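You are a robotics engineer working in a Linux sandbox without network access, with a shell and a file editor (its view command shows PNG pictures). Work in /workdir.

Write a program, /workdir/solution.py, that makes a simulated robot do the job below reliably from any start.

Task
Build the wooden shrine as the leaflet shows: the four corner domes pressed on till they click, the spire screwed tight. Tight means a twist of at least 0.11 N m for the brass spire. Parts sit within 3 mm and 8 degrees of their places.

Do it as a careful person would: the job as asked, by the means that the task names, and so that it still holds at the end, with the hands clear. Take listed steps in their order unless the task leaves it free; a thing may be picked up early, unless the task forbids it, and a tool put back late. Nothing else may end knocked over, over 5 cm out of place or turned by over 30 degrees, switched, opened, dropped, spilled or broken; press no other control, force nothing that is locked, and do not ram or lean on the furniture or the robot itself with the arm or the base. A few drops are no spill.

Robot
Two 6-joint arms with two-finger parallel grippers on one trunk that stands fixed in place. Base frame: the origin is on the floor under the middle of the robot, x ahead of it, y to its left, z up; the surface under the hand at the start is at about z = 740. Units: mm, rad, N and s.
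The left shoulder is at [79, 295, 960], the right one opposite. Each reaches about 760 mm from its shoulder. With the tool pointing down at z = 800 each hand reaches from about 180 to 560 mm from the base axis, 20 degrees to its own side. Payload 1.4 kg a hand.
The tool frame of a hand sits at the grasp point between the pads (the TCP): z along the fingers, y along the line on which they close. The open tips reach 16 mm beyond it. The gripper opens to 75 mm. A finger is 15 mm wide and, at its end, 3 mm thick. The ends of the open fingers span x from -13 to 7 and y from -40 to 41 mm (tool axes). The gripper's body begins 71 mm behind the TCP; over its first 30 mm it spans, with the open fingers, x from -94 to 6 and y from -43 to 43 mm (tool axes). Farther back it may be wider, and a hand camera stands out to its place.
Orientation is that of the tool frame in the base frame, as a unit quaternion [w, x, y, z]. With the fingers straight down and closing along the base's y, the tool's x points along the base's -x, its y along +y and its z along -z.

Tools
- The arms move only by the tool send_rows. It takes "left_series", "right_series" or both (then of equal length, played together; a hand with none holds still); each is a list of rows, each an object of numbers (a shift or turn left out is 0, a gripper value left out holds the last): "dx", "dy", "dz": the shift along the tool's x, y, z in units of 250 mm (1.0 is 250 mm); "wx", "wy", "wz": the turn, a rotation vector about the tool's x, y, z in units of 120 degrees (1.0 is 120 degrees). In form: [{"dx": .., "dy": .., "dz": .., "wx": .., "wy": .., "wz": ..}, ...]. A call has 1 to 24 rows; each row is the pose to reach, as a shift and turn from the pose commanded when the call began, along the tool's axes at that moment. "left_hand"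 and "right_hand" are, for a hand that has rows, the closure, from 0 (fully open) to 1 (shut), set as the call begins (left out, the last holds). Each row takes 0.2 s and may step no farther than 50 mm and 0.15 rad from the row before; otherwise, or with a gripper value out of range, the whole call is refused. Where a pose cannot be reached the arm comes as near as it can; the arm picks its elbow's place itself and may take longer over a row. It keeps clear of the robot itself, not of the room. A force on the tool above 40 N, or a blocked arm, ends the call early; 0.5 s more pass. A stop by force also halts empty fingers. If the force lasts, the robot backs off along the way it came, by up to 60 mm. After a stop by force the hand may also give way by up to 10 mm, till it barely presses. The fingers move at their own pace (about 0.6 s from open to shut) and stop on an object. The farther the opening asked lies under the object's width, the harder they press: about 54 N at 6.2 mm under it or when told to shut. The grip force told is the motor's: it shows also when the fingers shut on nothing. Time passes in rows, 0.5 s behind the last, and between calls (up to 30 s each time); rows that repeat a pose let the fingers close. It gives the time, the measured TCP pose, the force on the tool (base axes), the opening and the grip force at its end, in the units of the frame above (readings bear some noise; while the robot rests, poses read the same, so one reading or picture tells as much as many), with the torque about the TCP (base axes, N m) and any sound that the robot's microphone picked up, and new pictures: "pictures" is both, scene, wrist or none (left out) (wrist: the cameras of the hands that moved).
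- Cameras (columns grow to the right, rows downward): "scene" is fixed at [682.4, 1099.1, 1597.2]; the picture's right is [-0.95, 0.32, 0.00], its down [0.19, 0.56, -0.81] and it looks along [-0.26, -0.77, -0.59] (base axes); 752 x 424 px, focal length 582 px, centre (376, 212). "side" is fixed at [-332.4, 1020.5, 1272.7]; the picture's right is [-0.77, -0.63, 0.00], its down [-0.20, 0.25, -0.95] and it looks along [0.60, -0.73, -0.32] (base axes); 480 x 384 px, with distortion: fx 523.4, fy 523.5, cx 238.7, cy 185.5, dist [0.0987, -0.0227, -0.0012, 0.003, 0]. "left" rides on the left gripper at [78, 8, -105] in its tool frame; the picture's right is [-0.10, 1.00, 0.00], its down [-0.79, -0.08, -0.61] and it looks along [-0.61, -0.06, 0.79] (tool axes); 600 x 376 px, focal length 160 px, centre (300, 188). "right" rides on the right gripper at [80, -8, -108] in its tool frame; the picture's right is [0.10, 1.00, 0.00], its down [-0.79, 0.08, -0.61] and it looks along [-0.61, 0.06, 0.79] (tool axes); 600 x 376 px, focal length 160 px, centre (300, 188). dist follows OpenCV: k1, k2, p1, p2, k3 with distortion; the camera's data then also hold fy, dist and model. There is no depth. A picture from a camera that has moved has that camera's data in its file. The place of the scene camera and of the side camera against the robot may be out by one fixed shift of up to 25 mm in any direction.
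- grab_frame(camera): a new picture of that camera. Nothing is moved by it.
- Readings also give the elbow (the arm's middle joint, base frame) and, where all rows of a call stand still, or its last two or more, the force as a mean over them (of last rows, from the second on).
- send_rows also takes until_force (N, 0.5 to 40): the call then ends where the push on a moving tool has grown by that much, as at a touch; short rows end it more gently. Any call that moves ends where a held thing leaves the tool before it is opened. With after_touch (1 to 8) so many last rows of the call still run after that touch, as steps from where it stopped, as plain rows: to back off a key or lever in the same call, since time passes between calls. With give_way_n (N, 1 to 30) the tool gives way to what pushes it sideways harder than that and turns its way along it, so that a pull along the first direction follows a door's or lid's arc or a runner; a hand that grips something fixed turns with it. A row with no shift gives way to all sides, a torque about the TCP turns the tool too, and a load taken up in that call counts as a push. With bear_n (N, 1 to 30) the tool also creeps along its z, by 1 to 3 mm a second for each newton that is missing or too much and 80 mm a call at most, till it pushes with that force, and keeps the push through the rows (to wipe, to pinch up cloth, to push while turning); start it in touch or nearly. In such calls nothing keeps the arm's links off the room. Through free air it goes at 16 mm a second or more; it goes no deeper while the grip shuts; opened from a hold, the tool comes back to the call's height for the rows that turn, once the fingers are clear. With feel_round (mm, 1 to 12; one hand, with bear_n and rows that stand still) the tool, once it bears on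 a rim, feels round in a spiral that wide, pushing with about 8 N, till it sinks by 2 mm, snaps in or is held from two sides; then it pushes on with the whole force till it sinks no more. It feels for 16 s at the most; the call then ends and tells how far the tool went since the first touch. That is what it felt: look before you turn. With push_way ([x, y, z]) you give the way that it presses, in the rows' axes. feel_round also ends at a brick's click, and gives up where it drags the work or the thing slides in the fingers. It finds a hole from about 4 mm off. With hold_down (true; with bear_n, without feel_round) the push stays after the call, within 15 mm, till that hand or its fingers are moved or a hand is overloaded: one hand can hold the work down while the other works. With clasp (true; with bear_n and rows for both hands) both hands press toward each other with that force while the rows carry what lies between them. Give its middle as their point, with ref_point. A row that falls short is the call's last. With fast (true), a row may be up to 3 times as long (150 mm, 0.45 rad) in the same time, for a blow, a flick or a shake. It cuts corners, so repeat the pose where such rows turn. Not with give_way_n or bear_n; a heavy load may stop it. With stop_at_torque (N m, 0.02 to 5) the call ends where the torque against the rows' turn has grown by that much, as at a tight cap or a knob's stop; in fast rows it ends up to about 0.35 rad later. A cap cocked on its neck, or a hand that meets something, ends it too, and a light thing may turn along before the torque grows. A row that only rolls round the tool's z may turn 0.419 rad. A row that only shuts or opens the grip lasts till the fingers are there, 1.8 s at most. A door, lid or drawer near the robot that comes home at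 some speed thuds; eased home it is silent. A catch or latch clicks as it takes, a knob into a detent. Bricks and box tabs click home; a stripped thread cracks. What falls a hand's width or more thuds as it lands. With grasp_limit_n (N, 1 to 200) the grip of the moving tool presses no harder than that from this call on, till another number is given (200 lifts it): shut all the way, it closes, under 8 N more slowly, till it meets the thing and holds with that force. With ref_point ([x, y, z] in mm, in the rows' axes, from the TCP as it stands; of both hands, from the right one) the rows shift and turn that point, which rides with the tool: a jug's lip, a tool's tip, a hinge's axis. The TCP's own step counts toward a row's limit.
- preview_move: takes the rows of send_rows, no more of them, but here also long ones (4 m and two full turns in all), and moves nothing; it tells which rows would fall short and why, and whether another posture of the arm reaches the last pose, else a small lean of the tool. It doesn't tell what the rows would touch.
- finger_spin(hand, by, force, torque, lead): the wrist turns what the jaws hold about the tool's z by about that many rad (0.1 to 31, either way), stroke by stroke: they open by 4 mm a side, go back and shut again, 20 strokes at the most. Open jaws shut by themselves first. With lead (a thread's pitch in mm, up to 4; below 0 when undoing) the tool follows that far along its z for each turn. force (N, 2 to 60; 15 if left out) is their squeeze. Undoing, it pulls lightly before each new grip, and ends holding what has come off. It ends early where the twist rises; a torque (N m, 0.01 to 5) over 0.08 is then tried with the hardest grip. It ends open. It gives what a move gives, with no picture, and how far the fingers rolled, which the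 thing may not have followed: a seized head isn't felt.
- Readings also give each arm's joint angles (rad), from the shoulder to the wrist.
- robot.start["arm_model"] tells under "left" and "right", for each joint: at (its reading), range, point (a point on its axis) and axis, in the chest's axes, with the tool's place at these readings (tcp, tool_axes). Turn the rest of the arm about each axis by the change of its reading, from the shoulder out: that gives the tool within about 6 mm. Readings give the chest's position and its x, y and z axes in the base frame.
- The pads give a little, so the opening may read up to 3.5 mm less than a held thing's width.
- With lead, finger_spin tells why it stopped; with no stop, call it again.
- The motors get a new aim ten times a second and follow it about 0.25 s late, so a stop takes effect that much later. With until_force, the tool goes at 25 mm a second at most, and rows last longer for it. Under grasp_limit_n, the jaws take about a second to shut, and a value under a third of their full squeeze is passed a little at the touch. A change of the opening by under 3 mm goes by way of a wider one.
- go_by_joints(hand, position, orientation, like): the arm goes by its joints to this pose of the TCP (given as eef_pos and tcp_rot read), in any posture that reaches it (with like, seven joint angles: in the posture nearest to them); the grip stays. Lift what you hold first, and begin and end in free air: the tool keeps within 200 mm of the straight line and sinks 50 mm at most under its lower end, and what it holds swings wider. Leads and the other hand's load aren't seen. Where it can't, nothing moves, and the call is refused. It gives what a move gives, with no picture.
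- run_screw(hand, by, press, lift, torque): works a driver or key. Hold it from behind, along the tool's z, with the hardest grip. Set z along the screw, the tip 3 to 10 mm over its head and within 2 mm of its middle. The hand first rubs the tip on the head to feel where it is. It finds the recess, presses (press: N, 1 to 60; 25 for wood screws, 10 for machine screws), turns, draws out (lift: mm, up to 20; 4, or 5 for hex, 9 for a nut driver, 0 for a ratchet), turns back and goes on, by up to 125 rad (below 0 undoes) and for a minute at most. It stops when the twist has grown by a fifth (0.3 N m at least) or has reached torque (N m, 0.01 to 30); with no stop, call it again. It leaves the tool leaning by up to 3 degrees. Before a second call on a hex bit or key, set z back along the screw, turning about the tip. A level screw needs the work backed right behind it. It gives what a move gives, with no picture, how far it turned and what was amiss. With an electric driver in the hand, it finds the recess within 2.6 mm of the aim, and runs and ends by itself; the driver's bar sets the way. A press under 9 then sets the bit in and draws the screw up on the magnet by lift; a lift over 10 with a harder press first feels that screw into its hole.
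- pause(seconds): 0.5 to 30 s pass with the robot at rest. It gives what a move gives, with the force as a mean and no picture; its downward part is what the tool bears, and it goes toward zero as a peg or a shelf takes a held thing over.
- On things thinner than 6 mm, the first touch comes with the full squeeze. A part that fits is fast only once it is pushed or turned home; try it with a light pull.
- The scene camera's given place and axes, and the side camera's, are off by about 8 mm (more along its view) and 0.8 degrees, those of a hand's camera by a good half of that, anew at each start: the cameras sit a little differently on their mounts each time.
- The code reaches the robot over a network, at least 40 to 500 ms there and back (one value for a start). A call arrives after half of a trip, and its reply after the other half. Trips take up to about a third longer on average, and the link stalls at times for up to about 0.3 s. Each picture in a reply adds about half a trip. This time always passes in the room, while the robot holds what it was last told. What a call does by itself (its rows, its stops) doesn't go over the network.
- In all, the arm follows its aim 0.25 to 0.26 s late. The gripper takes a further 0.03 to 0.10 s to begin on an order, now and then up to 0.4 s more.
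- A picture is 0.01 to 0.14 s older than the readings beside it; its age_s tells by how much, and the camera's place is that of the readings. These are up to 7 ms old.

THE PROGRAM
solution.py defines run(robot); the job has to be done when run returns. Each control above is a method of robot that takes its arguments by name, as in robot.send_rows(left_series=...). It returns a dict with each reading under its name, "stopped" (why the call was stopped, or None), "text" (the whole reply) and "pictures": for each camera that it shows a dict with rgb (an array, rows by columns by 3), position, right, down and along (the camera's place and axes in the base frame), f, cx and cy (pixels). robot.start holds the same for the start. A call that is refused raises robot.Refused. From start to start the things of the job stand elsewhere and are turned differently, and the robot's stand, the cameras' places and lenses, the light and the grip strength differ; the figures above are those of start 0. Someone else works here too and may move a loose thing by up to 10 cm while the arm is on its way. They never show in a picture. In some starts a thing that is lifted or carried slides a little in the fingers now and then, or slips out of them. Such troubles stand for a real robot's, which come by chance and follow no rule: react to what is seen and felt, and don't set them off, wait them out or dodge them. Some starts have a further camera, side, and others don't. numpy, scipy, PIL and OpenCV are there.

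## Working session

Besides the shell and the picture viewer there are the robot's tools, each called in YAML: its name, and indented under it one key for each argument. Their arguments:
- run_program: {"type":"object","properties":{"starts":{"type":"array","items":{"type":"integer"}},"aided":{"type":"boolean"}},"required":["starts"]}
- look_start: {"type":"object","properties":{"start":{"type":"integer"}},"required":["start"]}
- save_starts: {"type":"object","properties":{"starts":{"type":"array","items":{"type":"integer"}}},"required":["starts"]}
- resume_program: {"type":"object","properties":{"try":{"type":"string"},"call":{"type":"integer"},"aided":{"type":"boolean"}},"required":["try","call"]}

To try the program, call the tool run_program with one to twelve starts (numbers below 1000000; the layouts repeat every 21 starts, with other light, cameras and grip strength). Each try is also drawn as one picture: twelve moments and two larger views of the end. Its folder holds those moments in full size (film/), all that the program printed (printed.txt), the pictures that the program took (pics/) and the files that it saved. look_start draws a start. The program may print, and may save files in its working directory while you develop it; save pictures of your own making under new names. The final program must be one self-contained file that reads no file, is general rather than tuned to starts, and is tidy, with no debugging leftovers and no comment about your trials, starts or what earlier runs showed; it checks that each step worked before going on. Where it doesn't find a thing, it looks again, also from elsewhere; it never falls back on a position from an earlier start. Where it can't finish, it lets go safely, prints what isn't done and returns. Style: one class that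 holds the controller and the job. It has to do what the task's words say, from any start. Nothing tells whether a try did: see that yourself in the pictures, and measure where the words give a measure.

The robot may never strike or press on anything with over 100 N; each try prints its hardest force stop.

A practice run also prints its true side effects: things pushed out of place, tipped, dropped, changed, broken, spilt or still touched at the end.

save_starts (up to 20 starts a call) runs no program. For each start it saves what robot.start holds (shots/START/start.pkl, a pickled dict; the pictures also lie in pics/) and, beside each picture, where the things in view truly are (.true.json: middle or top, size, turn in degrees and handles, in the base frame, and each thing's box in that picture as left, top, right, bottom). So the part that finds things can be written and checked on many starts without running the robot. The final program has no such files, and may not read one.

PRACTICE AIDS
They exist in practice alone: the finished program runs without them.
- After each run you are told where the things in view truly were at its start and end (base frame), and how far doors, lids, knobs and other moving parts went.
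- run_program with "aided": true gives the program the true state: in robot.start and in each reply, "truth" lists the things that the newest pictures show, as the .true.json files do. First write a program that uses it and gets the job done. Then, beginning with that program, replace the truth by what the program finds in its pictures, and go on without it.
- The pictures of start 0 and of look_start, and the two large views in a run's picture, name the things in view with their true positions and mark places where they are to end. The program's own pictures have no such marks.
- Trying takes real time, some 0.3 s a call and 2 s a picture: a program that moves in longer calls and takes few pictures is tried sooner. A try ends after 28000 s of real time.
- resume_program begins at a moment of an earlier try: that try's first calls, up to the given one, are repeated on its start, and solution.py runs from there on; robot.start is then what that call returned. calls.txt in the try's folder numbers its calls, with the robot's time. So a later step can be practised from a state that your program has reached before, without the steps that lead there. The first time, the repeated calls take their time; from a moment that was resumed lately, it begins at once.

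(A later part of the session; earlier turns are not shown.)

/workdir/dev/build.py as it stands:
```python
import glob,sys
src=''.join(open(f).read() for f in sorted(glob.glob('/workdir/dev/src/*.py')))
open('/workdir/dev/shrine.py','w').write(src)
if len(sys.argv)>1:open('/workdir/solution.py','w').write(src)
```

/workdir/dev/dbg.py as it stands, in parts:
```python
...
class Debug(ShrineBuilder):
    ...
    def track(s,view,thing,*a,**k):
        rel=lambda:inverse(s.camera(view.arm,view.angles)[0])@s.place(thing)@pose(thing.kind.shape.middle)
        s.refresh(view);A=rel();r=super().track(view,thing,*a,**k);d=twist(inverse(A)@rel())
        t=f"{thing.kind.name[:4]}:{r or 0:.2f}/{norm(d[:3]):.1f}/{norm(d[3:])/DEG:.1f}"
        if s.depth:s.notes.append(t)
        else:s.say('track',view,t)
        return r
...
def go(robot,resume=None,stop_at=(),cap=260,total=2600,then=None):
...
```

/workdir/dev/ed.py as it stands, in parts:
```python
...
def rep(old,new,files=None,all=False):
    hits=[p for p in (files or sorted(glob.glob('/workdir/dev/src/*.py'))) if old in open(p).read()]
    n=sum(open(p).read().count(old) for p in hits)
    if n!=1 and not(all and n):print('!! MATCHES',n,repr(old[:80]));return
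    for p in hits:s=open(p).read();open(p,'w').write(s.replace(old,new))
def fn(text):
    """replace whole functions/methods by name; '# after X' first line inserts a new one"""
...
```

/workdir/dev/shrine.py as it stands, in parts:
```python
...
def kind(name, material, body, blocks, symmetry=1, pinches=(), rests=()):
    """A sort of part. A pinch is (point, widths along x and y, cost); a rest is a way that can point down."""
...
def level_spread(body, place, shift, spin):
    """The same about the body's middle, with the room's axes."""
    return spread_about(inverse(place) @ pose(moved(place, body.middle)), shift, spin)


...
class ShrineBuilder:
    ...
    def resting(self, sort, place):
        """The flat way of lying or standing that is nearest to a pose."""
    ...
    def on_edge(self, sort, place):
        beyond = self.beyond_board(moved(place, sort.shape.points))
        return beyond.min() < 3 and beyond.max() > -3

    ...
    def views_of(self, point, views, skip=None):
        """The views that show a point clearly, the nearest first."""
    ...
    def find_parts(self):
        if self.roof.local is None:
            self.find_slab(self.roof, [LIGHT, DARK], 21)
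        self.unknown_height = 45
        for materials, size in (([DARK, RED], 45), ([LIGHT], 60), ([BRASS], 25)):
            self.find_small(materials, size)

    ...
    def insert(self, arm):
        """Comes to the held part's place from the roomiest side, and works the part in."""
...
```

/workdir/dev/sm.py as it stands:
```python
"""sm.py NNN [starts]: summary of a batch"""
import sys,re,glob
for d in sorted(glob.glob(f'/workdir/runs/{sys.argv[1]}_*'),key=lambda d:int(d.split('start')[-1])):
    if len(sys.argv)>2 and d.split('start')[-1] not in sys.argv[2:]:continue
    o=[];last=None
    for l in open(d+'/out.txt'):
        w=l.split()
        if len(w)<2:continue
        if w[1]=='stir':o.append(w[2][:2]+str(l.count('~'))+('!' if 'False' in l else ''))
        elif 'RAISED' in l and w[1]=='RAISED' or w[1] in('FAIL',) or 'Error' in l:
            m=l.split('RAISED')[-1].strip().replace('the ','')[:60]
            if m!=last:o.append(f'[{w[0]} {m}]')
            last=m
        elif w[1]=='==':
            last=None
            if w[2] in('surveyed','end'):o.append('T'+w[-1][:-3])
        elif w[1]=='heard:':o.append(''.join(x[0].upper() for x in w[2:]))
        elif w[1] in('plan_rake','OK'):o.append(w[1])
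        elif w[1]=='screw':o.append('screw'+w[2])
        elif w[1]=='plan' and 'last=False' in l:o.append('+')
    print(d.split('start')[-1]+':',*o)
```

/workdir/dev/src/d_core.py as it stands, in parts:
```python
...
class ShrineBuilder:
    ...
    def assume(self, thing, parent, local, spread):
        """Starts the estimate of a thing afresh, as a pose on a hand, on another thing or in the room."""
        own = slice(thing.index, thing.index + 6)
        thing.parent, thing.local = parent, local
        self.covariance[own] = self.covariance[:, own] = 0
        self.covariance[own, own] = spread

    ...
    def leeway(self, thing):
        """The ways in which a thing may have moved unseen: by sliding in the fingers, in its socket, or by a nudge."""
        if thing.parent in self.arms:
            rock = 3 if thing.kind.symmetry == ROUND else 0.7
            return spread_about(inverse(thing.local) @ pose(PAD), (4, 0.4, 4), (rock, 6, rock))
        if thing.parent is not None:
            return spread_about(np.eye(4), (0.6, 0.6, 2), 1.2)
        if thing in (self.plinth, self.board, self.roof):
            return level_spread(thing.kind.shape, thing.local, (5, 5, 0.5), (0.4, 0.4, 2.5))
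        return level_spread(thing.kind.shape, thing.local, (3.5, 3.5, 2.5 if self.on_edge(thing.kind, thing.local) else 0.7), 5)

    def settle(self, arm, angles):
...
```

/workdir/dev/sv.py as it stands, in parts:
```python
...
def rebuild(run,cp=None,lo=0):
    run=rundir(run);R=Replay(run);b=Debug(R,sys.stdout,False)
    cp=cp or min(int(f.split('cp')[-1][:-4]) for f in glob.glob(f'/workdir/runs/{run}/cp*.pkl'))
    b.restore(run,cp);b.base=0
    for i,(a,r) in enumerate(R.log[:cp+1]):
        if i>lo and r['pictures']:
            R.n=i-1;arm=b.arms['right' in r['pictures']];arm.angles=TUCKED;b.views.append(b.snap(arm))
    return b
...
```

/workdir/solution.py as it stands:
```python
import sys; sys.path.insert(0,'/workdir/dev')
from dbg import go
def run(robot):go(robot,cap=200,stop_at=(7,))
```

```bash
cd /workdir/dev; cat > tmp.py <<'E'
from ed import *
rep("""        return level_spread(thing.kind.shape, thing.local, (3.5, 3.5, 2.5 if self.on_edge(thing.kind, thing.local) else 0.7), 5)
""","""        rise, tilt = (0.7, 1) if self.lies_flat(thing.kind, thing.local) else (2.5, 5)
        return level_spread(thing.kind.shape, thing.local, (3.5, 3.5, rise), (tilt, tilt, 6))
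""")
fn('''
# after on_edge
    def lies_flat(self, sort, place):
        return not self.on_edge(sort, place) and place[2, :3] @ self.resting(sort, place)[2, :3] > 0.98
@@
    def register(self, thing, place, views=()):
        """Takes a thing into the filter where it was found. Away from the board's edge, it will lie flat."""
        flat = thing is self.board or self.lies_flat(thing.kind, place)
        if flat and thing is not self.board:
            place = self.resting(thing.kind, place)
        rise, tilt = (0.3, 0.15) if flat else (1.5, 1.5)
        self.assume(thing, None, place, level_spread(thing.kind.shape, place, (4, 4, rise), (tilt, tilt, 3)))
        for view in views:
            self.track(view, thing)
''')
E
python3 tmp.py; python3 build.py; python3 fk.py 24; cat > runner.py <<'E'
import sys; sys.path.insert(0,'/workdir/dev')
from dbg import go
def run(robot):go(robot,cap=300,total=2800)
E
cp runner.py ../solution.py; python3 - <<'E'
from sv import *
b=rebuild('027_start22');b.out=sys.stdout
for p in b.parts:
    if p.parent is None and p is not b.roof:p.local=None
b.close_views=lambda s:b.views_of(s,b.views)[:4]
b.say=lambda *a:print(*map(short,a[1:3])) if a[0]=='register' else None
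t=time.time();b.find_parts();print(time.time()-t)
E
```

```text
24 76s clock 739 R40 pli:6 [0. 0.]-12 lar:13+ mid:12+ spi:12+ e is built.
middle tier16 [393.6  78.1 748.7] y6 t0.9
large tier15 [330.1 246.3 749.3] y117 t0.3
small tier17 [456.8 233.8 748.7] y72 t0.3
seat0 [ 256.4 -344.2  741.5] y174 t0.5
spire18 [544.6 248.2 748.4] y-3 t0.2
dome14 [306.4 -20.5 748.5] y3 t0.2
lamp5 [ 435.2 -230.9  748.9] y0 t0.2
dome13 [ 265.3 -285.2  757.1] y9 t124.1
lamp4 [ 651.9 -476.9  739.7] y1 t0.2
dome12 [248.8 123.  739.5] y2 t0.3
dome11 [250.2 179.2 739.3] y4 t0.1
51.29205775260925
```

run_program:
  starts: [42,44,49,50,51,55,58,59,60,32,35,25]
  aided: true

```text
start 42: the program ran to its end; ended at 1756 s after 1197 calls; force stops 0; side effects: shrine roof is still touched; shrine dome is still touched; picture: runs/028_start42/film.png
truly, at the start (base frame, mm): shrine plinth middle [479.0, 40.0, 766.0], turned -90.0 degrees; red shrine seat middle [318.0, 36.0, 762.0], turned -103.0 degrees; fretted back screen middle [495.0, -260.0, 808.0], turned -90.0 degrees; side railing middle [420.0, -151.0, 776.0], turned -90.0 degrees; small shrine lamp middle [597.0, -429.0, 758.0], turned -32.0 degrees; side railing middle [420.0, -259.0, 776.0], turned -90.0 degrees; small shrine lamp middle [326.0, -333.0, 767.0], turned 8.0 degrees; shrine pillar middle [575.0, -177.0, 827.0], turned -90.0 degrees; shrine pillar middle [575.0, -229.0, 827.0], turned -90.0 degrees; shrine pillar middle [575.0, -281.0, 827.0], turned -90.0 degrees; shrine pillar middle [575.0, -333.0, 827.0], turned -90.0 degrees; shrine roof middle [520.0, 245.0, 791.0], turned -90.0 degrees; large tower tier middle [374.0, 415.0, 759.0], turned -98.0 degrees; middle tower tier middle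 [533.0, 448.0, 757.0], turned 25.0 degrees; small tower tier middle [443.0, 432.0, 759.0], turned 99.0 degrees; brass arch crest middle [495.0, -135.0, 772.0], turned -90.0 degrees
truly, at the end (base frame, mm): shrine plinth middle [479.0, 40.0, 766.0], turned -90.0 degrees; red shrine seat middle [497.0, 40.0, 790.0], turned -90.0 degrees; fretted back screen middle [546.0, 40.0, 829.0], turned -90.0 degrees; side railing middle [466.0, 69.0, 798.0], turned 61.0 degrees; small shrine lamp middle [401.0, -10.0, 788.0], turned 49.0 degrees; side railing middle [494.0, -18.0, 797.0], turned 180.0 degrees; small shrine lamp middle [401.0, 105.0, 788.0], turned 13.0 degrees; shrine pillar middle [228.0, 177.0, 830.0], turned -108.0 degrees; shrine pillar middle [392.0, -174.0, 769.0], turned -35.0 degrees; shrine pillar middle [320.0, 151.0, 813.0], turned -173.0 degrees; shrine pillar middle [346.0, 133.0, 760.0], turned -6.0 degrees; shrine roof middle [230.0, 68.0, 776.0], turned -105.0 degrees; large tower tier middle [236.0, 78.0, 792.0], turned 75.0 degrees; middle tower tier middle [230.0, 69.0, 776.0], turned -104.0 degrees; small tower tier middle [224.0, 59.0, 759.0], turned 75.0 degrees; brass arch crest middle [259.0, 56.0, 742.0], turned -107.0 degrees
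out of time
19 1 258

start 44: the program ran to its end; ended at 1639 s after 1188 calls; force stops 0; side effects: shrine crest is still touched; picture: runs/028_start44/film.png
truly, at the start (base frame, mm): shrine plinth middle [378.0, -119.0, 762.0], turned -85.0 degrees; red shrine seat middle [605.0, -142.0, 762.0], turned -125.0 degrees; fretted back screen middle [545.0, -410.0, 808.0], turned -90.0 degrees; side railing middle [470.0, -301.0, 776.0], turned -90.0 degrees; small shrine lamp middle [322.0, -342.0, 758.0], turned 80.0 degrees; side railing middle [470.0, -409.0, 776.0], turned -90.0 degrees; small shrine lamp middle [456.0, -565.0, 758.0], turned -41.0 degrees; shrine pillar middle [625.0, -327.0, 827.0], turned -90.0 degrees; shrine pillar middle [625.0, -379.0, 827.0], turned -90.0 degrees; shrine pillar middle [625.0, -431.0, 827.0], turned -90.0 degrees; shrine pillar middle [625.0, -483.0, 827.0], turned -90.0 degrees; shrine roof middle [570.0, 95.0, 791.0], turned -90.0 degrees; large tower tier middle [679.0, 231.0, 756.0], turned 28.0 degrees; middle tower tier middle [315.0, 212.0, 755.0], turned 66.0 degrees; small tower tier middle [583.0, 314.0, 755.0], turned 70.0 degrees; brass arch crest middle [545.0, -285.0, 772.0], turned -90.0 degrees
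truly, at the end (base frame, mm): shrine plinth middle [377.0, -119.0, 762.0], turned -85.0 degrees; red shrine seat middle [393.0, -118.0, 787.0], turned -85.0 degrees; fretted back screen middle [431.0, -115.0, 828.0], turned 95.0 degrees; side railing middle [385.0, -60.0, 794.0], turned -175.0 degrees; small shrine lamp middle [304.0, -68.0, 786.0], turned 114.0 degrees; side railing middle [396.0, -176.0, 794.0], turned 5.0 degrees; small shrine lamp middle [314.0, -183.0, 786.0], turned 83.0 degrees; shrine pillar middle [429.0, -56.0, 844.0], turned 5.0 degrees; shrine pillar middle [440.0, -172.0, 844.0], turned 6.0 degrees; shrine pillar middle [336.0, -64.0, 838.0], turned 6.0 degrees; shrine pillar middle [346.0, -180.0, 838.0], turned 5.0 degrees; shrine roof middle [381.0, -119.0, 937.0], turned 95.0 degrees; large tower tier middle [382.0, -119.0, 917.0], turned -85.0 degrees; middle tower tier middle [381.0, -119.0, 936.0], turned 95.0 degrees; small tower tier middle [380.0, -119.0, 956.0], turned -85.0 degrees; brass arch crest middle [326.0, -126.0, 940.0], turned -85.0 degrees
out of time
19 0 213

start 49: the program ran to its end; ended at 2155 s after 1286 calls; force stops 0; side effects: none; picture: runs/028_start49/film.png
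truly, at the start (base frame, mm): shrine plinth middle [429.0, -10.0, 766.0], turned -90.0 degrees; red shrine seat middle [318.0, -334.0, 762.0], turned 42.0 degrees; fretted back screen middle [445.0, -310.0, 808.0], turned -90.0 degrees; side railing middle [370.0, -201.0, 776.0], turned -90.0 degrees; small shrine lamp middle [210.0, -81.0, 758.0], turned -20.0 degrees; side railing middle [370.0, -309.0, 776.0], turned -90.0 degrees; small shrine lamp middle [287.0, 17.0, 767.0], turned 42.0 degrees; shrine pillar middle [525.0, -227.0, 827.0], turned -90.0 degrees; shrine pillar middle [525.0, -279.0, 827.0], turned -90.0 degrees; shrine pillar middle [525.0, -331.0, 827.0], turned -90.0 degrees; shrine pillar middle [525.0, -383.0, 827.0], turned -90.0 degrees; shrine roof middle [457.0, 236.0, 791.0], turned 83.0 degrees; large tower tier middle [450.0, 409.0, 756.0], turned -58.0 degrees; middle tower tier middle [622.0, 282.0, 750.0], turned 78.0 degrees; small tower tier middle [307.0, 338.0, 759.0], turned 20.0 degrees; brass arch crest middle [445.0, -185.0, 772.0], turned -90.0 degrees
truly, at the end (base frame, mm): shrine plinth middle [429.0, -10.0, 766.0], turned -90.0 degrees; red shrine seat middle [448.0, -10.0, 790.0], turned 90.0 degrees; fretted back screen middle [497.0, -10.0, 829.0], turned 90.0 degrees; side railing middle [451.0, 114.0, 752.0], turned -8.0 degrees; small shrine lamp middle [363.0, -69.0, 794.0], turned 143.0 degrees; side railing middle [445.0, -71.0, 797.0], turned 0.0 degrees; small shrine lamp middle [364.0, 48.0, 794.0], turned 92.0 degrees; shrine pillar middle [492.0, 48.0, 844.0], turned 0.0 degrees; shrine pillar middle [495.0, -68.0, 845.0], turned 0.0 degrees; shrine pillar middle [403.0, 53.0, 846.0], turned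 0.0 degrees; shrine pillar middle [398.0, -69.0, 844.0], turned -90.0 degrees; shrine roof middle [440.0, 3.0, 844.0], turned -28.0 degrees; large tower tier middle [428.0, -9.0, 855.0], turned -28.0 degrees; middle tower tier middle [440.0, 3.0, 844.0], turned 152.0 degrees; small tower tier middle [451.0, 15.0, 833.0], turned 152.0 degrees; brass arch crest middle [426.0, 172.0, 751.0], turned 19.0 degrees
out of time
19 0 327

start 50: the program ran to its end; ended at 1118 s after 782 calls; force stops 0; side effects: shrine dome is still touched; picture: runs/028_start50/film.png
truly, at the start (base frame, mm): shrine plinth middle [479.0, -160.0, 766.0], turned -90.0 degrees; red shrine seat middle [279.0, -449.0, 760.0], turned -47.0 degrees; fretted back screen middle [495.0, -460.0, 808.0], turned -90.0 degrees; side railing middle [420.0, -351.0, 776.0], turned -90.0 degrees; small shrine lamp middle [373.0, -340.0, 767.0], turned 35.0 degrees; side railing middle [420.0, -459.0, 776.0], turned -90.0 degrees; small shrine lamp middle [529.0, -513.0, 767.0], turned 170.0 degrees; shrine pillar middle [575.0, -377.0, 827.0], turned -90.0 degrees; shrine pillar middle [575.0, -429.0, 827.0], turned -90.0 degrees; shrine pillar middle [575.0, -481.0, 827.0], turned -90.0 degrees; shrine pillar middle [575.0, -533.0, 827.0], turned -90.0 degrees; shrine roof middle [520.0, 45.0, 791.0], turned -90.0 degrees; large tower tier middle [567.0, 221.0, 759.0], turned 23.0 degrees; middle tower tier middle [442.0, 176.0, 759.0], turned 178.0 degrees; small tower tier middle [326.0, 209.0, 759.0], turned 175.0 degrees; brass arch crest middle [495.0, -335.0, 772.0], turned -90.0 degrees
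truly, at the end (base frame, mm): shrine plinth middle [479.0, -160.0, 766.0], turned -90.0 degrees; red shrine seat middle [497.0, -160.0, 790.0], turned -90.0 degrees; fretted back screen middle [542.0, -160.0, 829.0], turned 90.0 degrees; side railing middle [495.0, -102.0, 797.0], turned 0.0 degrees; small shrine lamp middle [413.0, -102.0, 794.0], turned 136.0 degrees; side railing middle [495.0, -218.0, 797.0], turned 0.0 degrees; small shrine lamp middle [413.0, -218.0, 794.0], turned -140.0 degrees; shrine pillar middle [542.0, -102.0, 844.0], turned -92.0 degrees; shrine pillar middle [542.0, -218.0, 844.0], turned -90.0 degrees; shrine pillar middle [448.0, -102.0, 845.0], turned -90.0 degrees; shrine pillar middle [448.0, -218.0, 844.0], turned -90.0 degrees; shrine roof middle [495.0, -160.0, 940.0], turned -90.0 degrees; large tower tier middle [547.0, 185.0, 759.0], turned 25.0 degrees; middle tower tier middle [442.0, 176.0, 759.0], turned 178.0 degrees; small tower tier middle [326.0, 209.0, 759.0], turned 174.0 degrees; brass arch crest middle [495.0, -335.0, 772.0], turned -90.0 degrees
out of time
13 1 171

start 51: the program ran to its end; ended at 1744 s after 1287 calls; force stops 0; side effects: none; picture: runs/028_start51/film.png
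truly, at the start (base frame, mm): shrine plinth middle [368.0, -61.0, 766.0], turned 97.0 degrees; red shrine seat middle [280.0, -369.0, 760.0], turned 46.0 degrees; fretted back screen middle [495.0, -360.0, 808.0], turned -90.0 degrees; side railing middle [420.0, -251.0, 776.0], turned -90.0 degrees; small shrine lamp middle [427.0, -535.0, 758.0], turned 70.0 degrees; side railing middle [420.0, -359.0, 776.0], turned -90.0 degrees; small shrine lamp middle [390.0, -420.0, 767.0], turned -22.0 degrees; shrine pillar middle [575.0, -277.0, 827.0], turned -90.0 degrees; shrine pillar middle [575.0, -329.0, 827.0], turned -90.0 degrees; shrine pillar middle [575.0, -381.0, 827.0], turned -90.0 degrees; shrine pillar middle [575.0, -433.0, 827.0], turned -90.0 degrees; shrine roof middle [520.0, 145.0, 791.0], turned -90.0 degrees; large tower tier middle [551.0, 335.0, 759.0], turned -111.0 degrees; middle tower tier middle [291.0, 99.0, 759.0], turned -162.0 degrees; small tower tier middle [570.0, -74.0, 759.0], turned 38.0 degrees; brass arch crest middle [495.0, -235.0, 772.0], turned -90.0 degrees
truly, at the end (base frame, mm): shrine plinth middle [368.0, -61.0, 766.0], turned 97.0 degrees; red shrine seat middle [350.0, -63.0, 790.0], turned 97.0 degrees; fretted back screen middle [310.0, -68.0, 829.0], turned 97.0 degrees; side railing middle [359.0, -121.0, 797.0], turned -173.0 degrees; small shrine lamp middle [427.0, 5.0, 794.0], turned 164.0 degrees; side railing middle [345.0, -6.0, 797.0], turned 7.0 degrees; small shrine lamp middle [440.0, -111.0, 794.0], turned -16.0 degrees; shrine pillar middle [312.0, -131.0, 845.0], turned 7.0 degrees; shrine pillar middle [301.0, -10.0, 845.0], turned 8.0 degrees; shrine pillar middle [407.0, -114.0, 845.0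], turned -82.0 degrees; shrine pillar middle [391.0, 0.0, 844.0], turned -83.0 degrees; shrine roof middle [344.0, -76.0, 949.0], turned 117.0 degrees; large tower tier middle [342.0, -80.0, 929.0], turned 118.0 degrees; middle tower tier middle [345.0, -76.0, 949.0], turned -63.0 degrees; small tower tier middle [347.0, -73.0, 968.0], turned 117.0 degrees; brass arch crest middle [390.0, -55.0, 920.0], turned 117.0 degrees
19 0 208

start 55: the program ran to its end; ended at 1704 s after 1160 calls; force stops 0; side effects: none; picture: runs/028_start55/film.png
truly, at the start (base frame, mm): shrine plinth middle [479.0, -110.0, 766.0], turned -90.0 degrees; red shrine seat middle [344.0, -226.0, 762.0], turned 85.0 degrees; fretted back screen middle [495.0, -410.0, 808.0], turned -90.0 degrees; side railing middle [420.0, -301.0, 776.0], turned -90.0 degrees; small shrine lamp middle [516.0, -495.0, 767.0], turned -31.0 degrees; side railing middle [420.0, -409.0, 776.0], turned -90.0 degrees; small shrine lamp middle [460.0, -224.0, 767.0], turned -62.0 degrees; shrine pillar middle [575.0, -327.0, 827.0], turned -90.0 degrees; shrine pillar middle [575.0, -379.0, 827.0], turned -90.0 degrees; shrine pillar middle [575.0, -431.0, 827.0], turned -90.0 degrees; shrine pillar middle [575.0, -483.0, 827.0], turned -90.0 degrees; shrine roof middle [520.0, 95.0, 791.0], turned -90.0 degrees; large tower tier middle [664.0, 192.0, 750.0], turned -56.0 degrees; middle tower tier middle [421.0, 247.0, 759.0], turned -30.0 degrees; small tower tier middle [405.0, 116.0, 759.0], turned 56.0 degrees; brass arch crest middle [495.0, -285.0, 772.0], turned -90.0 degrees
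truly, at the end (base frame, mm): shrine plinth middle [479.0, -110.0, 766.0], turned -90.0 degrees; red shrine seat middle [497.0, -110.0, 790.0], turned 91.0 degrees; fretted back screen middle [542.0, -110.0, 829.0], turned 90.0 degrees; side railing middle [495.0, -52.0, 797.0], turned -1.0 degrees; small shrine lamp middle [413.0, -168.0, 794.0], turned 46.0 degrees; side railing middle [495.0, -168.0, 797.0], turned 0.0 degrees; small shrine lamp middle [413.0, -53.0, 794.0], turned -80.0 degrees; shrine pillar middle [542.0, -53.0, 844.0], turned 0.0 degrees; shrine pillar middle [542.0, -168.0, 844.0], turned -1.0 degrees; shrine pillar middle [448.0, -52.0, 844.0], turned -90.0 degrees; shrine pillar middle [448.0, -168.0, 844.0], turned -90.0 degrees; shrine roof middle [495.0, -110.0, 940.0], turned -91.0 degrees; large tower tier middle [495.0, -111.0, 920.0], turned -91.0 degrees; middle tower tier middle [495.0, -110.0, 940.0], turned -91.0 degrees; small tower tier middle [495.0, -110.0, 960.0], turned 89.0 degrees; brass arch crest middle [441.0, -110.0, 920.0], turned -90.0 degrees
out of time
18 4 214

start 58: the program ran to its end; ended at 2801 s after 1821 calls; force stops 0; side effects: shrine spire is still touched; picture: runs/028_start58/film.png
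truly, at the start (base frame, mm): shrine plinth middle [479.0, -10.0, 766.0], turned -90.0 degrees; red shrine seat middle [478.0, -472.0, 753.0], turned 170.0 degrees; fretted back screen middle [495.0, -310.0, 808.0], turned -90.0 degrees; side railing middle [420.0, -201.0, 776.0], turned -90.0 degrees; small shrine lamp middle [336.0, -325.0, 767.0], turned -17.0 degrees; side railing middle [420.0, -309.0, 776.0], turned -90.0 degrees; small shrine lamp middle [388.0, -211.0, 767.0], turned 72.0 degrees; shrine pillar middle [575.0, -227.0, 827.0], turned -90.0 degrees; shrine pillar middle [575.0, -279.0, 827.0], turned -90.0 degrees; shrine pillar middle [575.0, -331.0, 827.0], turned -90.0 degrees; shrine pillar middle [575.0, -383.0, 827.0], turned -90.0 degrees; shrine roof middle [338.0, 326.0, 791.0], turned -24.0 degrees; large tower tier middle [562.0, 372.0, 759.0], turned 77.0 degrees; middle tower tier middle [600.0, 265.0, 759.0], turned 8.0 degrees; small tower tier middle [297.0, 50.0, 759.0], turned -96.0 degrees; brass arch crest middle [495.0, -185.0, 772.0], turned -90.0 degrees
truly, at the end (base frame, mm): shrine plinth middle [476.0, -11.0, 766.0], turned -91.0 degrees; red shrine seat middle [495.0, -12.0, 790.0], turned -92.0 degrees; fretted back screen middle [544.0, -13.0, 829.0], turned 89.0 degrees; side railing middle [493.0, 46.0, 797.0], turned 178.0 degrees; small shrine lamp middle [409.0, -68.0, 794.0], turned 90.0 degrees; side railing middle [491.0, -70.0, 797.0], turned -2.0 degrees; small shrine lamp middle [415.0, 55.0, 796.0], turned 166.0 degrees; shrine pillar middle [554.0, 44.0, 850.0], turned -91.0 degrees; shrine pillar middle [535.0, -80.0, 858.0], turned -101.0 degrees; shrine pillar middle [437.0, 38.0, 858.0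], turned -104.0 degrees; shrine pillar middle [437.0, -82.0, 858.0], turned -81.0 degrees; shrine roof middle [493.0, -20.0, 958.0], turned -93.0 degrees; large tower tier middle [492.0, -19.0, 938.0], turned -93.0 degrees; middle tower tier middle [492.0, -20.0, 958.0], turned -93.0 degrees; small tower tier middle [493.0, -20.0, 978.0], turned -93.0 degrees; brass arch crest middle [440.0, -17.0, 939.0], turned -93.0 degrees
out of time
17 0 307

start 59: the program ran to its end; ended at 1998 s after 1255 calls; force stops 0; side effects: none; picture: runs/028_start59/film.png
truly, at the start (base frame, mm): shrine plinth middle [479.0, -110.0, 766.0], turned -90.0 degrees; red shrine seat middle [421.0, -532.0, 758.0], turned 158.0 degrees; fretted back screen middle [495.0, -410.0, 808.0], turned -90.0 degrees; side railing middle [420.0, -301.0, 776.0], turned -90.0 degrees; small shrine lamp middle [529.0, -335.0, 767.0], turned -169.0 degrees; side railing middle [420.0, -409.0, 776.0], turned -90.0 degrees; small shrine lamp middle [507.0, -497.0, 767.0], turned -45.0 degrees; shrine pillar middle [575.0, -327.0, 827.0], turned -90.0 degrees; shrine pillar middle [575.0, -379.0, 827.0], turned -90.0 degrees; shrine pillar middle [575.0, -431.0, 827.0], turned -90.0 degrees; shrine pillar middle [575.0, -483.0, 827.0], turned -90.0 degrees; shrine roof middle [520.0, 95.0, 791.0], turned -90.0 degrees; large tower tier middle [579.0, 261.0, 759.0], turned 83.0 degrees; middle tower tier middle [397.0, 117.0, 759.0], turned -107.0 degrees; small tower tier middle [329.0, 176.0, 759.0], turned 1.0 degrees; brass arch crest middle [495.0, -285.0, 772.0], turned -90.0 degrees
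truly, at the end (base frame, mm): shrine plinth middle [480.0, -108.0, 766.0], turned -89.0 degrees; red shrine seat middle [498.0, -109.0, 790.0], turned -89.0 degrees; fretted back screen middle [548.0, -108.0, 829.0], turned 91.0 degrees; side railing middle [496.0, -2.0, 760.0], turned -177.0 degrees; small shrine lamp middle [414.0, -51.0, 794.0], turned -167.0 degrees; side railing middle [497.0, -168.0, 797.0], turned 1.0 degrees; small shrine lamp middle [414.0, -167.0, 794.0], turned 30.0 degrees; shrine pillar middle [525.0, 34.0, 760.0], turned -10.0 degrees; shrine pillar middle [544.0, -166.0, 844.0], turned -89.0 degrees; shrine pillar middle [315.0, -77.0, 759.0], turned 71.0 degrees; shrine pillar middle [445.0, -168.0, 845.0], turned -89.0 degrees; shrine roof middle [510.0, -96.0, 880.0], turned -93.0 degrees; large tower tier middle [495.0, -99.0, 867.0], turned 87.0 degrees; middle tower tier middle [510.0, -96.0, 880.0], turned -93.0 degrees; small tower tier middle [525.0, -93.0, 892.0], turned -93.0 degrees; brass arch crest middle [461.0, -85.0, 904.0], turned -93.0 degrees
out of time
9 0 342

start 60: the program ran to its end; ended at 917 s after 544 calls; force stops 0; side effects: none; picture: runs/028_start60/film.png
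truly, at the start (base frame, mm): shrine plinth middle [479.0, -110.0, 766.0], turned -90.0 degrees; red shrine seat middle [316.0, -229.0, 762.0], turned 142.0 degrees; fretted back screen middle [495.0, -410.0, 808.0], turned -90.0 degrees; side railing middle [420.0, -301.0, 776.0], turned -90.0 degrees; small shrine lamp middle [462.0, -339.0, 767.0], turned -135.0 degrees; side railing middle [420.0, -409.0, 776.0], turned -90.0 degrees; small shrine lamp middle [426.0, -529.0, 758.0], turned -98.0 degrees; shrine pillar middle [575.0, -327.0, 827.0], turned -90.0 degrees; shrine pillar middle [575.0, -379.0, 827.0], turned -90.0 degrees; shrine pillar middle [575.0, -431.0, 827.0], turned -90.0 degrees; shrine pillar middle [575.0, -483.0, 827.0], turned -90.0 degrees; shrine roof middle [520.0, 95.0, 791.0], turned -90.0 degrees; large tower tier middle [605.0, 306.0, 757.0], turned 137.0 degrees; middle tower tier middle [315.0, 250.0, 759.0], turned -87.0 degrees; small tower tier middle [272.0, -95.0, 755.0], turned -68.0 degrees; brass arch crest middle [495.0, -285.0, 772.0], turned -90.0 degrees
truly, at the end (base frame, mm): shrine plinth middle [478.0, -110.0, 766.0], turned -90.0 degrees; red shrine seat middle [496.0, -110.0, 790.0], turned -90.0 degrees; fretted back screen middle [536.0, -110.0, 829.0], turned 90.0 degrees; side railing middle [494.0, -52.0, 797.0], turned 180.0 degrees; small shrine lamp middle [411.0, -52.0, 794.0], turned -108.0 degrees; side railing middle [494.0, -168.0, 797.0], turned 0.0 degrees; small shrine lamp middle [412.0, -168.0, 794.0], turned -68.0 degrees; shrine pillar middle [541.0, -52.0, 844.0], turned 0.0 degrees; shrine pillar middle [541.0, -168.0, 844.0], turned 0.0 degrees; shrine pillar middle [447.0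, -52.0, 844.0], turned 0.0 degrees; shrine pillar middle [447.0, -168.0, 844.0], turned -90.0 degrees; shrine roof middle [520.0, 95.0, 791.0], turned -90.0 degrees; large tower tier middle [605.0, 306.0, 757.0], turned 137.0 degrees; middle tower tier middle [315.0, 250.0, 759.0], turned -87.0 degrees; small tower tier middle [272.0, -95.0, 755.0], turned -69.0 degrees; brass arch crest middle [495.0, -285.0, 772.0], turned -90.0 degrees
out of time
9 0 175

start 32: the program ran to its end; ended at 1428 s after 694 calls; force stops 0; side effects: none; picture: runs/028_start32/film.png
truly, at the start (base frame, mm): shrine plinth middle [500.0, -93.0, 766.0], turned -179.0 degrees; red shrine seat middle [364.0, -40.0, 762.0], turned 6.0 degrees; fretted back screen middle [495.0, -360.0, 808.0], turned -90.0 degrees; side railing middle [420.0, -251.0, 776.0], turned -90.0 degrees; small shrine lamp middle [327.0, -414.0, 767.0], turned -56.0 degrees; side railing middle [420.0, -359.0, 776.0], turned -90.0 degrees; small shrine lamp middle [364.0, -144.0, 767.0], turned -10.0 degrees; shrine pillar middle [575.0, -277.0, 827.0], turned -90.0 degrees; shrine pillar middle [575.0, -329.0, 827.0], turned -90.0 degrees; shrine pillar middle [575.0, -381.0, 827.0], turned -90.0 degrees; shrine pillar middle [575.0, -433.0, 827.0], turned -90.0 degrees; shrine roof middle [520.0, 145.0, 791.0], turned -90.0 degrees; large tower tier middle [631.0, 337.0, 755.0], turned 90.0 degrees; middle tower tier middle [451.0, 308.0, 759.0], turned -127.0 degrees; small tower tier middle [356.0, 261.0, 759.0], turned -145.0 degrees; brass arch crest middle [495.0, -235.0, 772.0], turned -90.0 degrees
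truly, at the end (base frame, mm): shrine plinth middle [500.0, -91.0, 766.0], turned 171.0 degrees; red shrine seat middle [497.0, -109.0, 790.0], turned -8.0 degrees; fretted back screen middle [490.0, -154.0, 829.0], turned -9.0 degrees; side railing middle [555.0, -116.0, 797.0], turned -99.0 degrees; small shrine lamp middle [452.0, -18.0, 794.0], turned -65.0 degrees; side railing middle [440.0, -99.0, 797.0], turned 82.0 degrees; small shrine lamp middle [568.0, -35.0, 794.0], turned 9.0 degrees; shrine pillar middle [547.0, -162.0, 844.0], turned -99.0 degrees; shrine pillar middle [432.0, -145.0, 844.0], turned -99.0 degrees; shrine pillar middle [574.0, -287.0, 776.0], turned 90.0 degrees; shrine pillar middle [447.0, -52.0, 844.0], turned -98.0 degrees; shrine roof middle [520.0, 145.0, 791.0], turned -90.0 degrees; large tower tier middle [631.0, 337.0, 755.0], turned 90.0 degrees; middle tower tier middle [451.0, 308.0, 759.0], turned -127.0 degrees; small tower tier middle [356.0, 261.0, 759.0], turned -145.0 degrees; brass arch crest middle [495.0, -235.0, 772.0], turned -90.0 degrees
out of time
9 0 240

start 35: the program ran to its end; ended at 2801 s after 2007 calls; force stops 0; side effects: shrine dome is still touched; picture: runs/028_start35/film.png
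truly, at the start (base frame, mm): shrine plinth middle [529.0, -103.0, 766.0], turned -90.0 degrees; red shrine seat middle [668.0, -555.0, 753.0], turned 173.0 degrees; fretted back screen middle [543.0, -403.0, 808.0], turned -90.0 degrees; side railing middle [469.0, -294.0, 776.0], turned -90.0 degrees; small shrine lamp middle [414.0, -136.0, 767.0], turned 31.0 degrees; side railing middle [468.0, -402.0, 776.0], turned -90.0 degrees; small shrine lamp middle [395.0, -535.0, 750.0], turned -18.0 degrees; shrine pillar middle [624.0, -321.0, 827.0], turned -90.0 degrees; shrine pillar middle [624.0, -373.0, 827.0], turned -90.0 degrees; shrine pillar middle [623.0, -425.0, 827.0], turned -90.0 degrees; shrine pillar middle [623.0, -477.0, 827.0], turned -90.0 degrees; shrine roof middle [571.0, 102.0, 791.0], turned -90.0 degrees; large tower tier middle [512.0, 278.0, 759.0], turned 79.0 degrees; middle tower tier middle [322.0, 196.0, 756.0], turned 60.0 degrees; small tower tier middle [394.0, 55.0, 759.0], turned -85.0 degrees; brass arch crest middle [544.0, -278.0, 772.0], turned -90.0 degrees
truly, at the end (base frame, mm): shrine plinth middle [506.0, -78.0, 766.0], turned -91.0 degrees; red shrine seat middle [524.0, -79.0, 790.0], turned -91.0 degrees; fretted back screen middle [573.0, -80.0, 829.0], turned 89.0 degrees; side railing middle [524.0, 44.0, 752.0], turned 177.0 degrees; small shrine lamp middle [407.0, -1.0, 768.0], turned -35.0 degrees; side railing middle [521.0, -138.0, 797.0], turned -1.0 degrees; small shrine lamp middle [439.0, -135.0, 794.0], turned 37.0 degrees; shrine pillar middle [502.0, -108.0, 816.0], turned 135.0 degrees; shrine pillar middle [443.0, -218.0, 760.0], turned -108.0 degrees; shrine pillar middle [338.0, -52.0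, 795.0], turned 125.0 degrees; shrine pillar middle [474.0, -135.0, 844.0], turned -92.0 degrees; shrine roof middle [404.0, 54.0, 789.0], turned 122.0 degrees; large tower tier middle [390.0, 46.0, 800.0], turned -58.0 degrees; middle tower tier middle [404.0, 54.0, 789.0], turned -58.0 degrees; small tower tier middle [418.0, 63.0, 778.0], turned 122.0 degrees; brass arch crest middle [386.0, 35.0, 751.0], turned 96.0 degrees
out of time
16 0 454

start 25: the program ran to its end; ended at 1969 s after 1312 calls; force stops 0; side effects: none; picture: runs/028_start25/film.png
truly, at the start (base frame, mm): shrine plinth middle [486.0, -35.0, 766.0], turned -103.0 degrees; red shrine seat middle [266.0, -9.0, 757.0], turned -76.0 degrees; fretted back screen middle [495.0, -310.0, 808.0], turned -90.0 degrees; side railing middle [420.0, -201.0, 776.0], turned -90.0 degrees; small shrine lamp middle [457.0, -393.0, 767.0], turned 66.0 degrees; side railing middle [420.0, -309.0, 776.0], turned -90.0 degrees; small shrine lamp middle [622.0, -278.0, 758.0], turned 105.0 degrees; shrine pillar middle [575.0, -227.0, 827.0], turned -90.0 degrees; shrine pillar middle [575.0, -279.0, 827.0], turned -90.0 degrees; shrine pillar middle [575.0, -331.0, 827.0], turned -90.0 degrees; shrine pillar middle [575.0, -383.0, 827.0], turned -90.0 degrees; shrine roof middle [520.0, 195.0, 791.0], turned -90.0 degrees; large tower tier middle [594.0, 429.0, 755.0], turned 31.0 degrees; middle tower tier middle [391.0, 400.0, 757.0], turned 164.0 degrees; small tower tier middle [270.0, 194.0, 755.0], turned -135.0 degrees; brass arch crest middle [495.0, -185.0, 772.0], turned -90.0 degrees
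truly, at the end (base frame, mm): shrine plinth middle [487.0, -35.0, 766.0], turned -104.0 degrees; red shrine seat middle [504.0, -40.0, 790.0], turned -104.0 degrees; fretted back screen middle [549.0, -51.0, 829.0], turned 76.0 degrees; side railing middle [515.0, 18.0, 798.0], turned 167.0 degrees; small shrine lamp middle [409.0, -76.0, 794.0], turned 111.0 degrees; side railing middle [488.0, -95.0, 797.0], turned -13.0 degrees; small shrine lamp middle [436.0, 36.0, 794.0], turned -165.0 degrees; shrine pillar middle [438.0, -90.0, 846.0], turned -103.0 degrees; shrine pillar middle [554.0, 2.0, 858.0], turned -12.0 degrees; shrine pillar middle [529.0, -111.0, 846.0], turned -14.0 degrees; shrine pillar middle [457.0, 23.0, 858.0], turned -13.0 degrees; shrine roof middle [490.0, -52.0, 948.0], turned -102.0 degrees; large tower tier middle [491.0, -50.0, 928.0], turned 78.0 degrees; middle tower tier middle [490.0, -52.0, 948.0], turned 78.0 degrees; small tower tier middle [490.0, -54.0, 967.0], turned 78.0 degrees; brass arch crest middle [438.0, -39.0, 927.0], turned -102.0 degrees
out of time
19 1 232
```

```bash
cd /workdir/dev; python3 sm.py 028; python3 fin.py 028
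```

```text
25: T243 T243 se0 ba1 ra1 ra1 + + la1 la0 pi1 pi1 pi0 pi0 ro0 S do0 do0 S S do0 S do0 + la0 mi0 sm0 sp0 P screw19.37 cr0 S [1013 spire cannot be lined up.] P sp1 PP [1044 spire has not stayed in its place.] [1145 spire is nowhere to be seen.] [1312 1312 FAIL out of time] T1969
32: T263 T295 se1 ba5 ra1 ra2 la0 la0 pi1 pi0 [357 stopped in row 7 (right hand): held thing left tool; command] [358 pillar is not in fingers.] [410 pillar is out of reach.] [462 pillar is out of reach.] + pi0 [563 pillar is out of reach.] + [683 pillar is not where it was.] [694 694 FAIL out of time] T1427
35: T233 + T299 se1 ba0 ra2 ra0 la1 + la1 pi1 pi1 pi0 pi1 ro0 S do0 S do0 S do0 do0 S + la0 mi0 sm0 sp1 P PPP screw19.55 cr3 S S S S P [1033 spire cannot be lined up.] P [1201 spire cannot be lined up.] [1243 spire cannot be lined up.] [1285 spire cannot be lined up.] [1327 spire cannot be lined up.] P [1369 spire cannot be lined up.] [1411 spire cannot be lined up.] sp0 PT [1441 spire has not stayed in its place.] [1547 dome is not where it was.] [1564 fitted dome cannot be pinched.] [1567 dome is not where it was.] [1666 fitted dome cannot be pinched.] [1669 dome is not where it was.] [1772 fitted dome cannot be pinched.] + do0 do0 do0 do0 [1874 dome does not go in.] do0 do0 do0 do1 do0 do0 do0 do0 [2007 2007 FAIL out of time] T2800
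42: T216 T216 se0 ba3 ra0 ra2 la0 la0 pi1 pi1 pi0 pi1 ro0 S do0 S do0 do0 S do0 S la0 mi0 sm1 sp1 screw19.37 cr0 [946 spire cannot be lined up.] sp0 PPPTTTT [976 spire has not stayed in its place.] T [1136 spire is nowhere to be seen.] [1197 1197 FAIL out of time] T1755
44: T314 T314 se0 ba0 ra3 ra0 la1 la0 pi2 pi1 pi1 pi1 + ro0 S do1 do0 S S do0 S do0 la1 mi0 sm0 sp0 P PPP screw19.99 cr5! cr5! cr5! cr5! [1019 crest does not go in.] cr5! cr5! cr5! cr5! cr5! cr5! cr5! cr5! cr0 [1188 1188 FAIL out of time] T1637
49: T305 T305 se0 ba0 ra0 ra0 la1 la0 pi0 pi1 pi0 pi0 ro0 S do0 S do0 do1 S S do1 la0 mi0 sm0 + sp1 PPP P screw19.66 cr0 S S S S PPPP sp0 [1083 spire cannot be lined up.] sp0 TTTT [1136 spire has not stayed in its place.] [1174 spire is out of reach.] + [1221 spire is not where it was.] [1286 1286 FAIL out of time] T2154
50: T278 T278 se0 ba0 ra0 ra1 la0 la1 pi0 pi1 pi0 pi0 ro0 + + S do0 S do0 do5! do5! do5! P do5! [596 dome does not go in.] do5! do5! do5! do5! do5! do5! do5! do5! do0 do0 [781 781 FAIL out of time] T1117
51: T246 T246 se0 ba0 ra0 ra0 la0 la4 pi0 pi0 pi1 pi0 + ro0 S do0 S do0 S do0 + S do0 la0 mi0 sm0 + sp0 screw19.37 cr3 PPPP sp5! sp5! [994 spire cannot be lined up.] sp5! sp5! sp5! sp5! [1092 spire does not go in.] sp5! sp5! sp5! sp5! sp5! sp5! [1213 arm falls short.] [1215 no free way for arm.] [1219 no free way for arm.] [1221 no free way for arm.] [1223 no free way for arm.] [1225 no free way for arm.] [1227 no free way for arm.] [1229 no free way for arm.] [1231 no free way for arm.] [1233 no free way for arm.] [1235 no free way for arm.] [1237 no free way for arm.] [1239 no free way for arm.] [1241 no free way for arm.] [1243 no free way for arm.] [1245 no free way for arm.] [1247 no free way for arm.] [1249 no free way for arm.] [1251 no free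 way for arm.] [1253 no free way for arm.] [1261 no free way for arm.] [1263 no free way for arm.] [1265 no free way for arm.] [1267 no free way for arm.] [1269 no free way for arm.] [1271 no free way for arm.] [1273 no free way for arm.] [1275 no free way for arm.] [1277 no free way for arm.] [1287 1287 FAIL Not done: spire is not fitted; not every dome has ] T1743
55: T233 T233 se1 ba0 ra1 ra0 la1 la1 pi0 pi1 pi3 pi4 ro0 S do0 S do0 S do0 + S do0 + la0 mi0 [678 small tier cannot be lined up.] sm0 sm0 sp0 screw19.33 cr1 [1096 large tier is nowhere to be seen.] [1160 1160 FAIL out of time] T1704
58: T263 T263 se1 ba0 ra3 ra1 la1 la0 pi0 pi0 pi0 pi0 ro0 T [436 stopped in row 9 (left hand): held thing left tool; commande] [437 dome is not in fingers.] [453 dome is out of reach.] S do1 S do0 S do0 la0 [645 middle tier cannot be lined up.] mi0 sm0 sp0 PPP screw19.66 cr0 [971 dome is out of reach.] S S S sp5! P sp5! [1152 spire cannot be lined up.] P [1320 spire cannot be lined up.] [1362 spire cannot be lined up.] [1530 spire cannot be lined up.] [1572 spire cannot be lined up.] sp1 [1604 spire has not stayed in its place.] SP S P S P S P [1705 dome is not where it was.] S P P [1779 spire cannot be lined up.] [1821 1821 FAIL out of time] T2800
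59: T244 T244 se0 ba4 ra0 ra1 la0 la0 pi1 pi2 pi0 pi4 ro0 S do0 S do0 S do0 S do1 + la0 mi0 sm0 + sp0 screw19.49 cr0 PP [954 spire cannot be lined up.] P sp0 P [1005 spire has not stayed in its place.] + T [1060 spire was missed by fingers.] + [1094 no free way for arm.] + [1111 spire was missed by fingers.] [1255 1255 FAIL out of time] T1998
60: T224 T224 se0 ba5! ba0 ra0 ra0 la0 la4 pi3 pi1 [332 arm falls short.] pi0 pi2 [415 back screen was missed by fingers.] [438 back screen is out of reach.] [544 544 FAIL out of time] T916
25 15 back s(1,-1,0 t2 y0) railin(-2,0,1 t3 y1) pillar(-4,-4,10 t4 y0) pillar(-4,-6,1 t5 y0) pillar(-5,-6,7 t5 y0) pillar(-3,-7,1 t6 y1) roof(-8,-8,5 t3 y0) large (-7,-8,5 t3 y0) middle(-8,-8,5 t3 y0) small (-8,-9,5 t3 y0) crest(-8,-9,4 t4 y0)
32 9
35 15 back s(4,-1,0 t5 y0) railin(1,1,0 t5 y0) railin(0,-2,0 t5 y0) lamp(-6,3,2 t31 y0) pillar(-6,-3,12 t5 y0) pillar(-6,-3,11 t7 y1) pillar(-8,-4,9 t7 y1) roof(-10,-5,4 t3 y1) large (-11,-6,6 t4 y0) middle(-10,-5,4 t3 y1) small (-10,-5,4 t3 y1) crest(-12,-6,2 t5 y0)
42 15 back s(4,0,0 t5 y0) railin(-3,-1,4 t8 y0) lamp(-10,8,-4 t73 y0) pillar(-4,4,9 t4 y1) pillar(-2,4,10 t3 y1) pillar(-6,2,12 t4 y1) pillar(-2,3,11 t3 y1) roof(-7,7,6 t3 y1) large (-7,7,6 t3 y2) middle(-8,8,6 t3 y1) small (-9,8,6 t3 y1) crest(-7,5,8 t4 y1)
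44 15 seat(-2,-0,1 t3 y0) back s(-9,-1,3 t9 y0) railin(-3,0,1 t3 y0) railin(-2,-0,1 t3 y0) lamp(-2,-1,-4 t3 y0) lamp(-2,-0,-4 t3 y0) pillar(-6,0,3 t3 y0) pillar(-5,-0,3 t3 y1) pillar(-5,0,-3 t3 y1) pillar(-5,-0,-3 t3 y0) roof(-12,-0,1 t3 y0) large (-11,-0,1 t3 y0) middle(-12,-0,-0 t3 y0) small (-13,-0,-0 t3 y0) crest(-9,2,6 t7 y-1)
49 15 back s(5,0,0 t5 y0) railin(0,-3,0 t7 y0) pillar(3,0,0 t2 y0) pillar(5,5,1 t6 y0) roof(-5,-8,7 t4 y8) large (-4,-7,7 t4 y8) middle(-5,-8,7 t4 y8) small (-6,-9,7 t4 y7) crest(-5,-4,2 t2 y-1)
50 11
51 15 back s(-5,-0,-0 t5 y0) pillar(1,5,-0 t4 y0) pillar(-3,-1,-0 t3 y1) roof(6,4,9 t2 y0) large (6,4,9 t2 y0) middle(6,4,9 t2 y0) small (6,9,8 t11 y20) crest(5,4,10 t2 y0)
55 15
58 15 back s(5,-1,0 t5 y0) lamp(4,7,2 t32 y0) pillar(12,-2,5 t10 y0) pillar(-6,-7,8 t7 y0) pillar(-5,-3,6 t5 y1) pillar(-4,-3,0 t4 y0) roof(-1,-12,7 t6 y17) large (-3,-11,7 t6 y15) middle(-1,-12,7 t7 y17) small (1,-11,7 t6 y16) crest(-9,-8,4 t4 y1)
59 15 back s(5,-1,0 t5 y0) railin(-2,11,7 t27 y4) railin(-0,-2,0 t6 y0) pillar(-2,-4,9 t4 y-1) pillar(-2,-2,6 t2 y-2) pillar(-5,-1,0 t4 y0) roof(-8,-7,6 t3 y-3) large (-8,-6,6 t3 y-3) middle(-8,-7,6 t3 y-3) small (-9,-8,6 t3 y-3) crest(-7,-4,4 t3 y-3)
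60 10 back s(-5,0,0 t5 y0)
```

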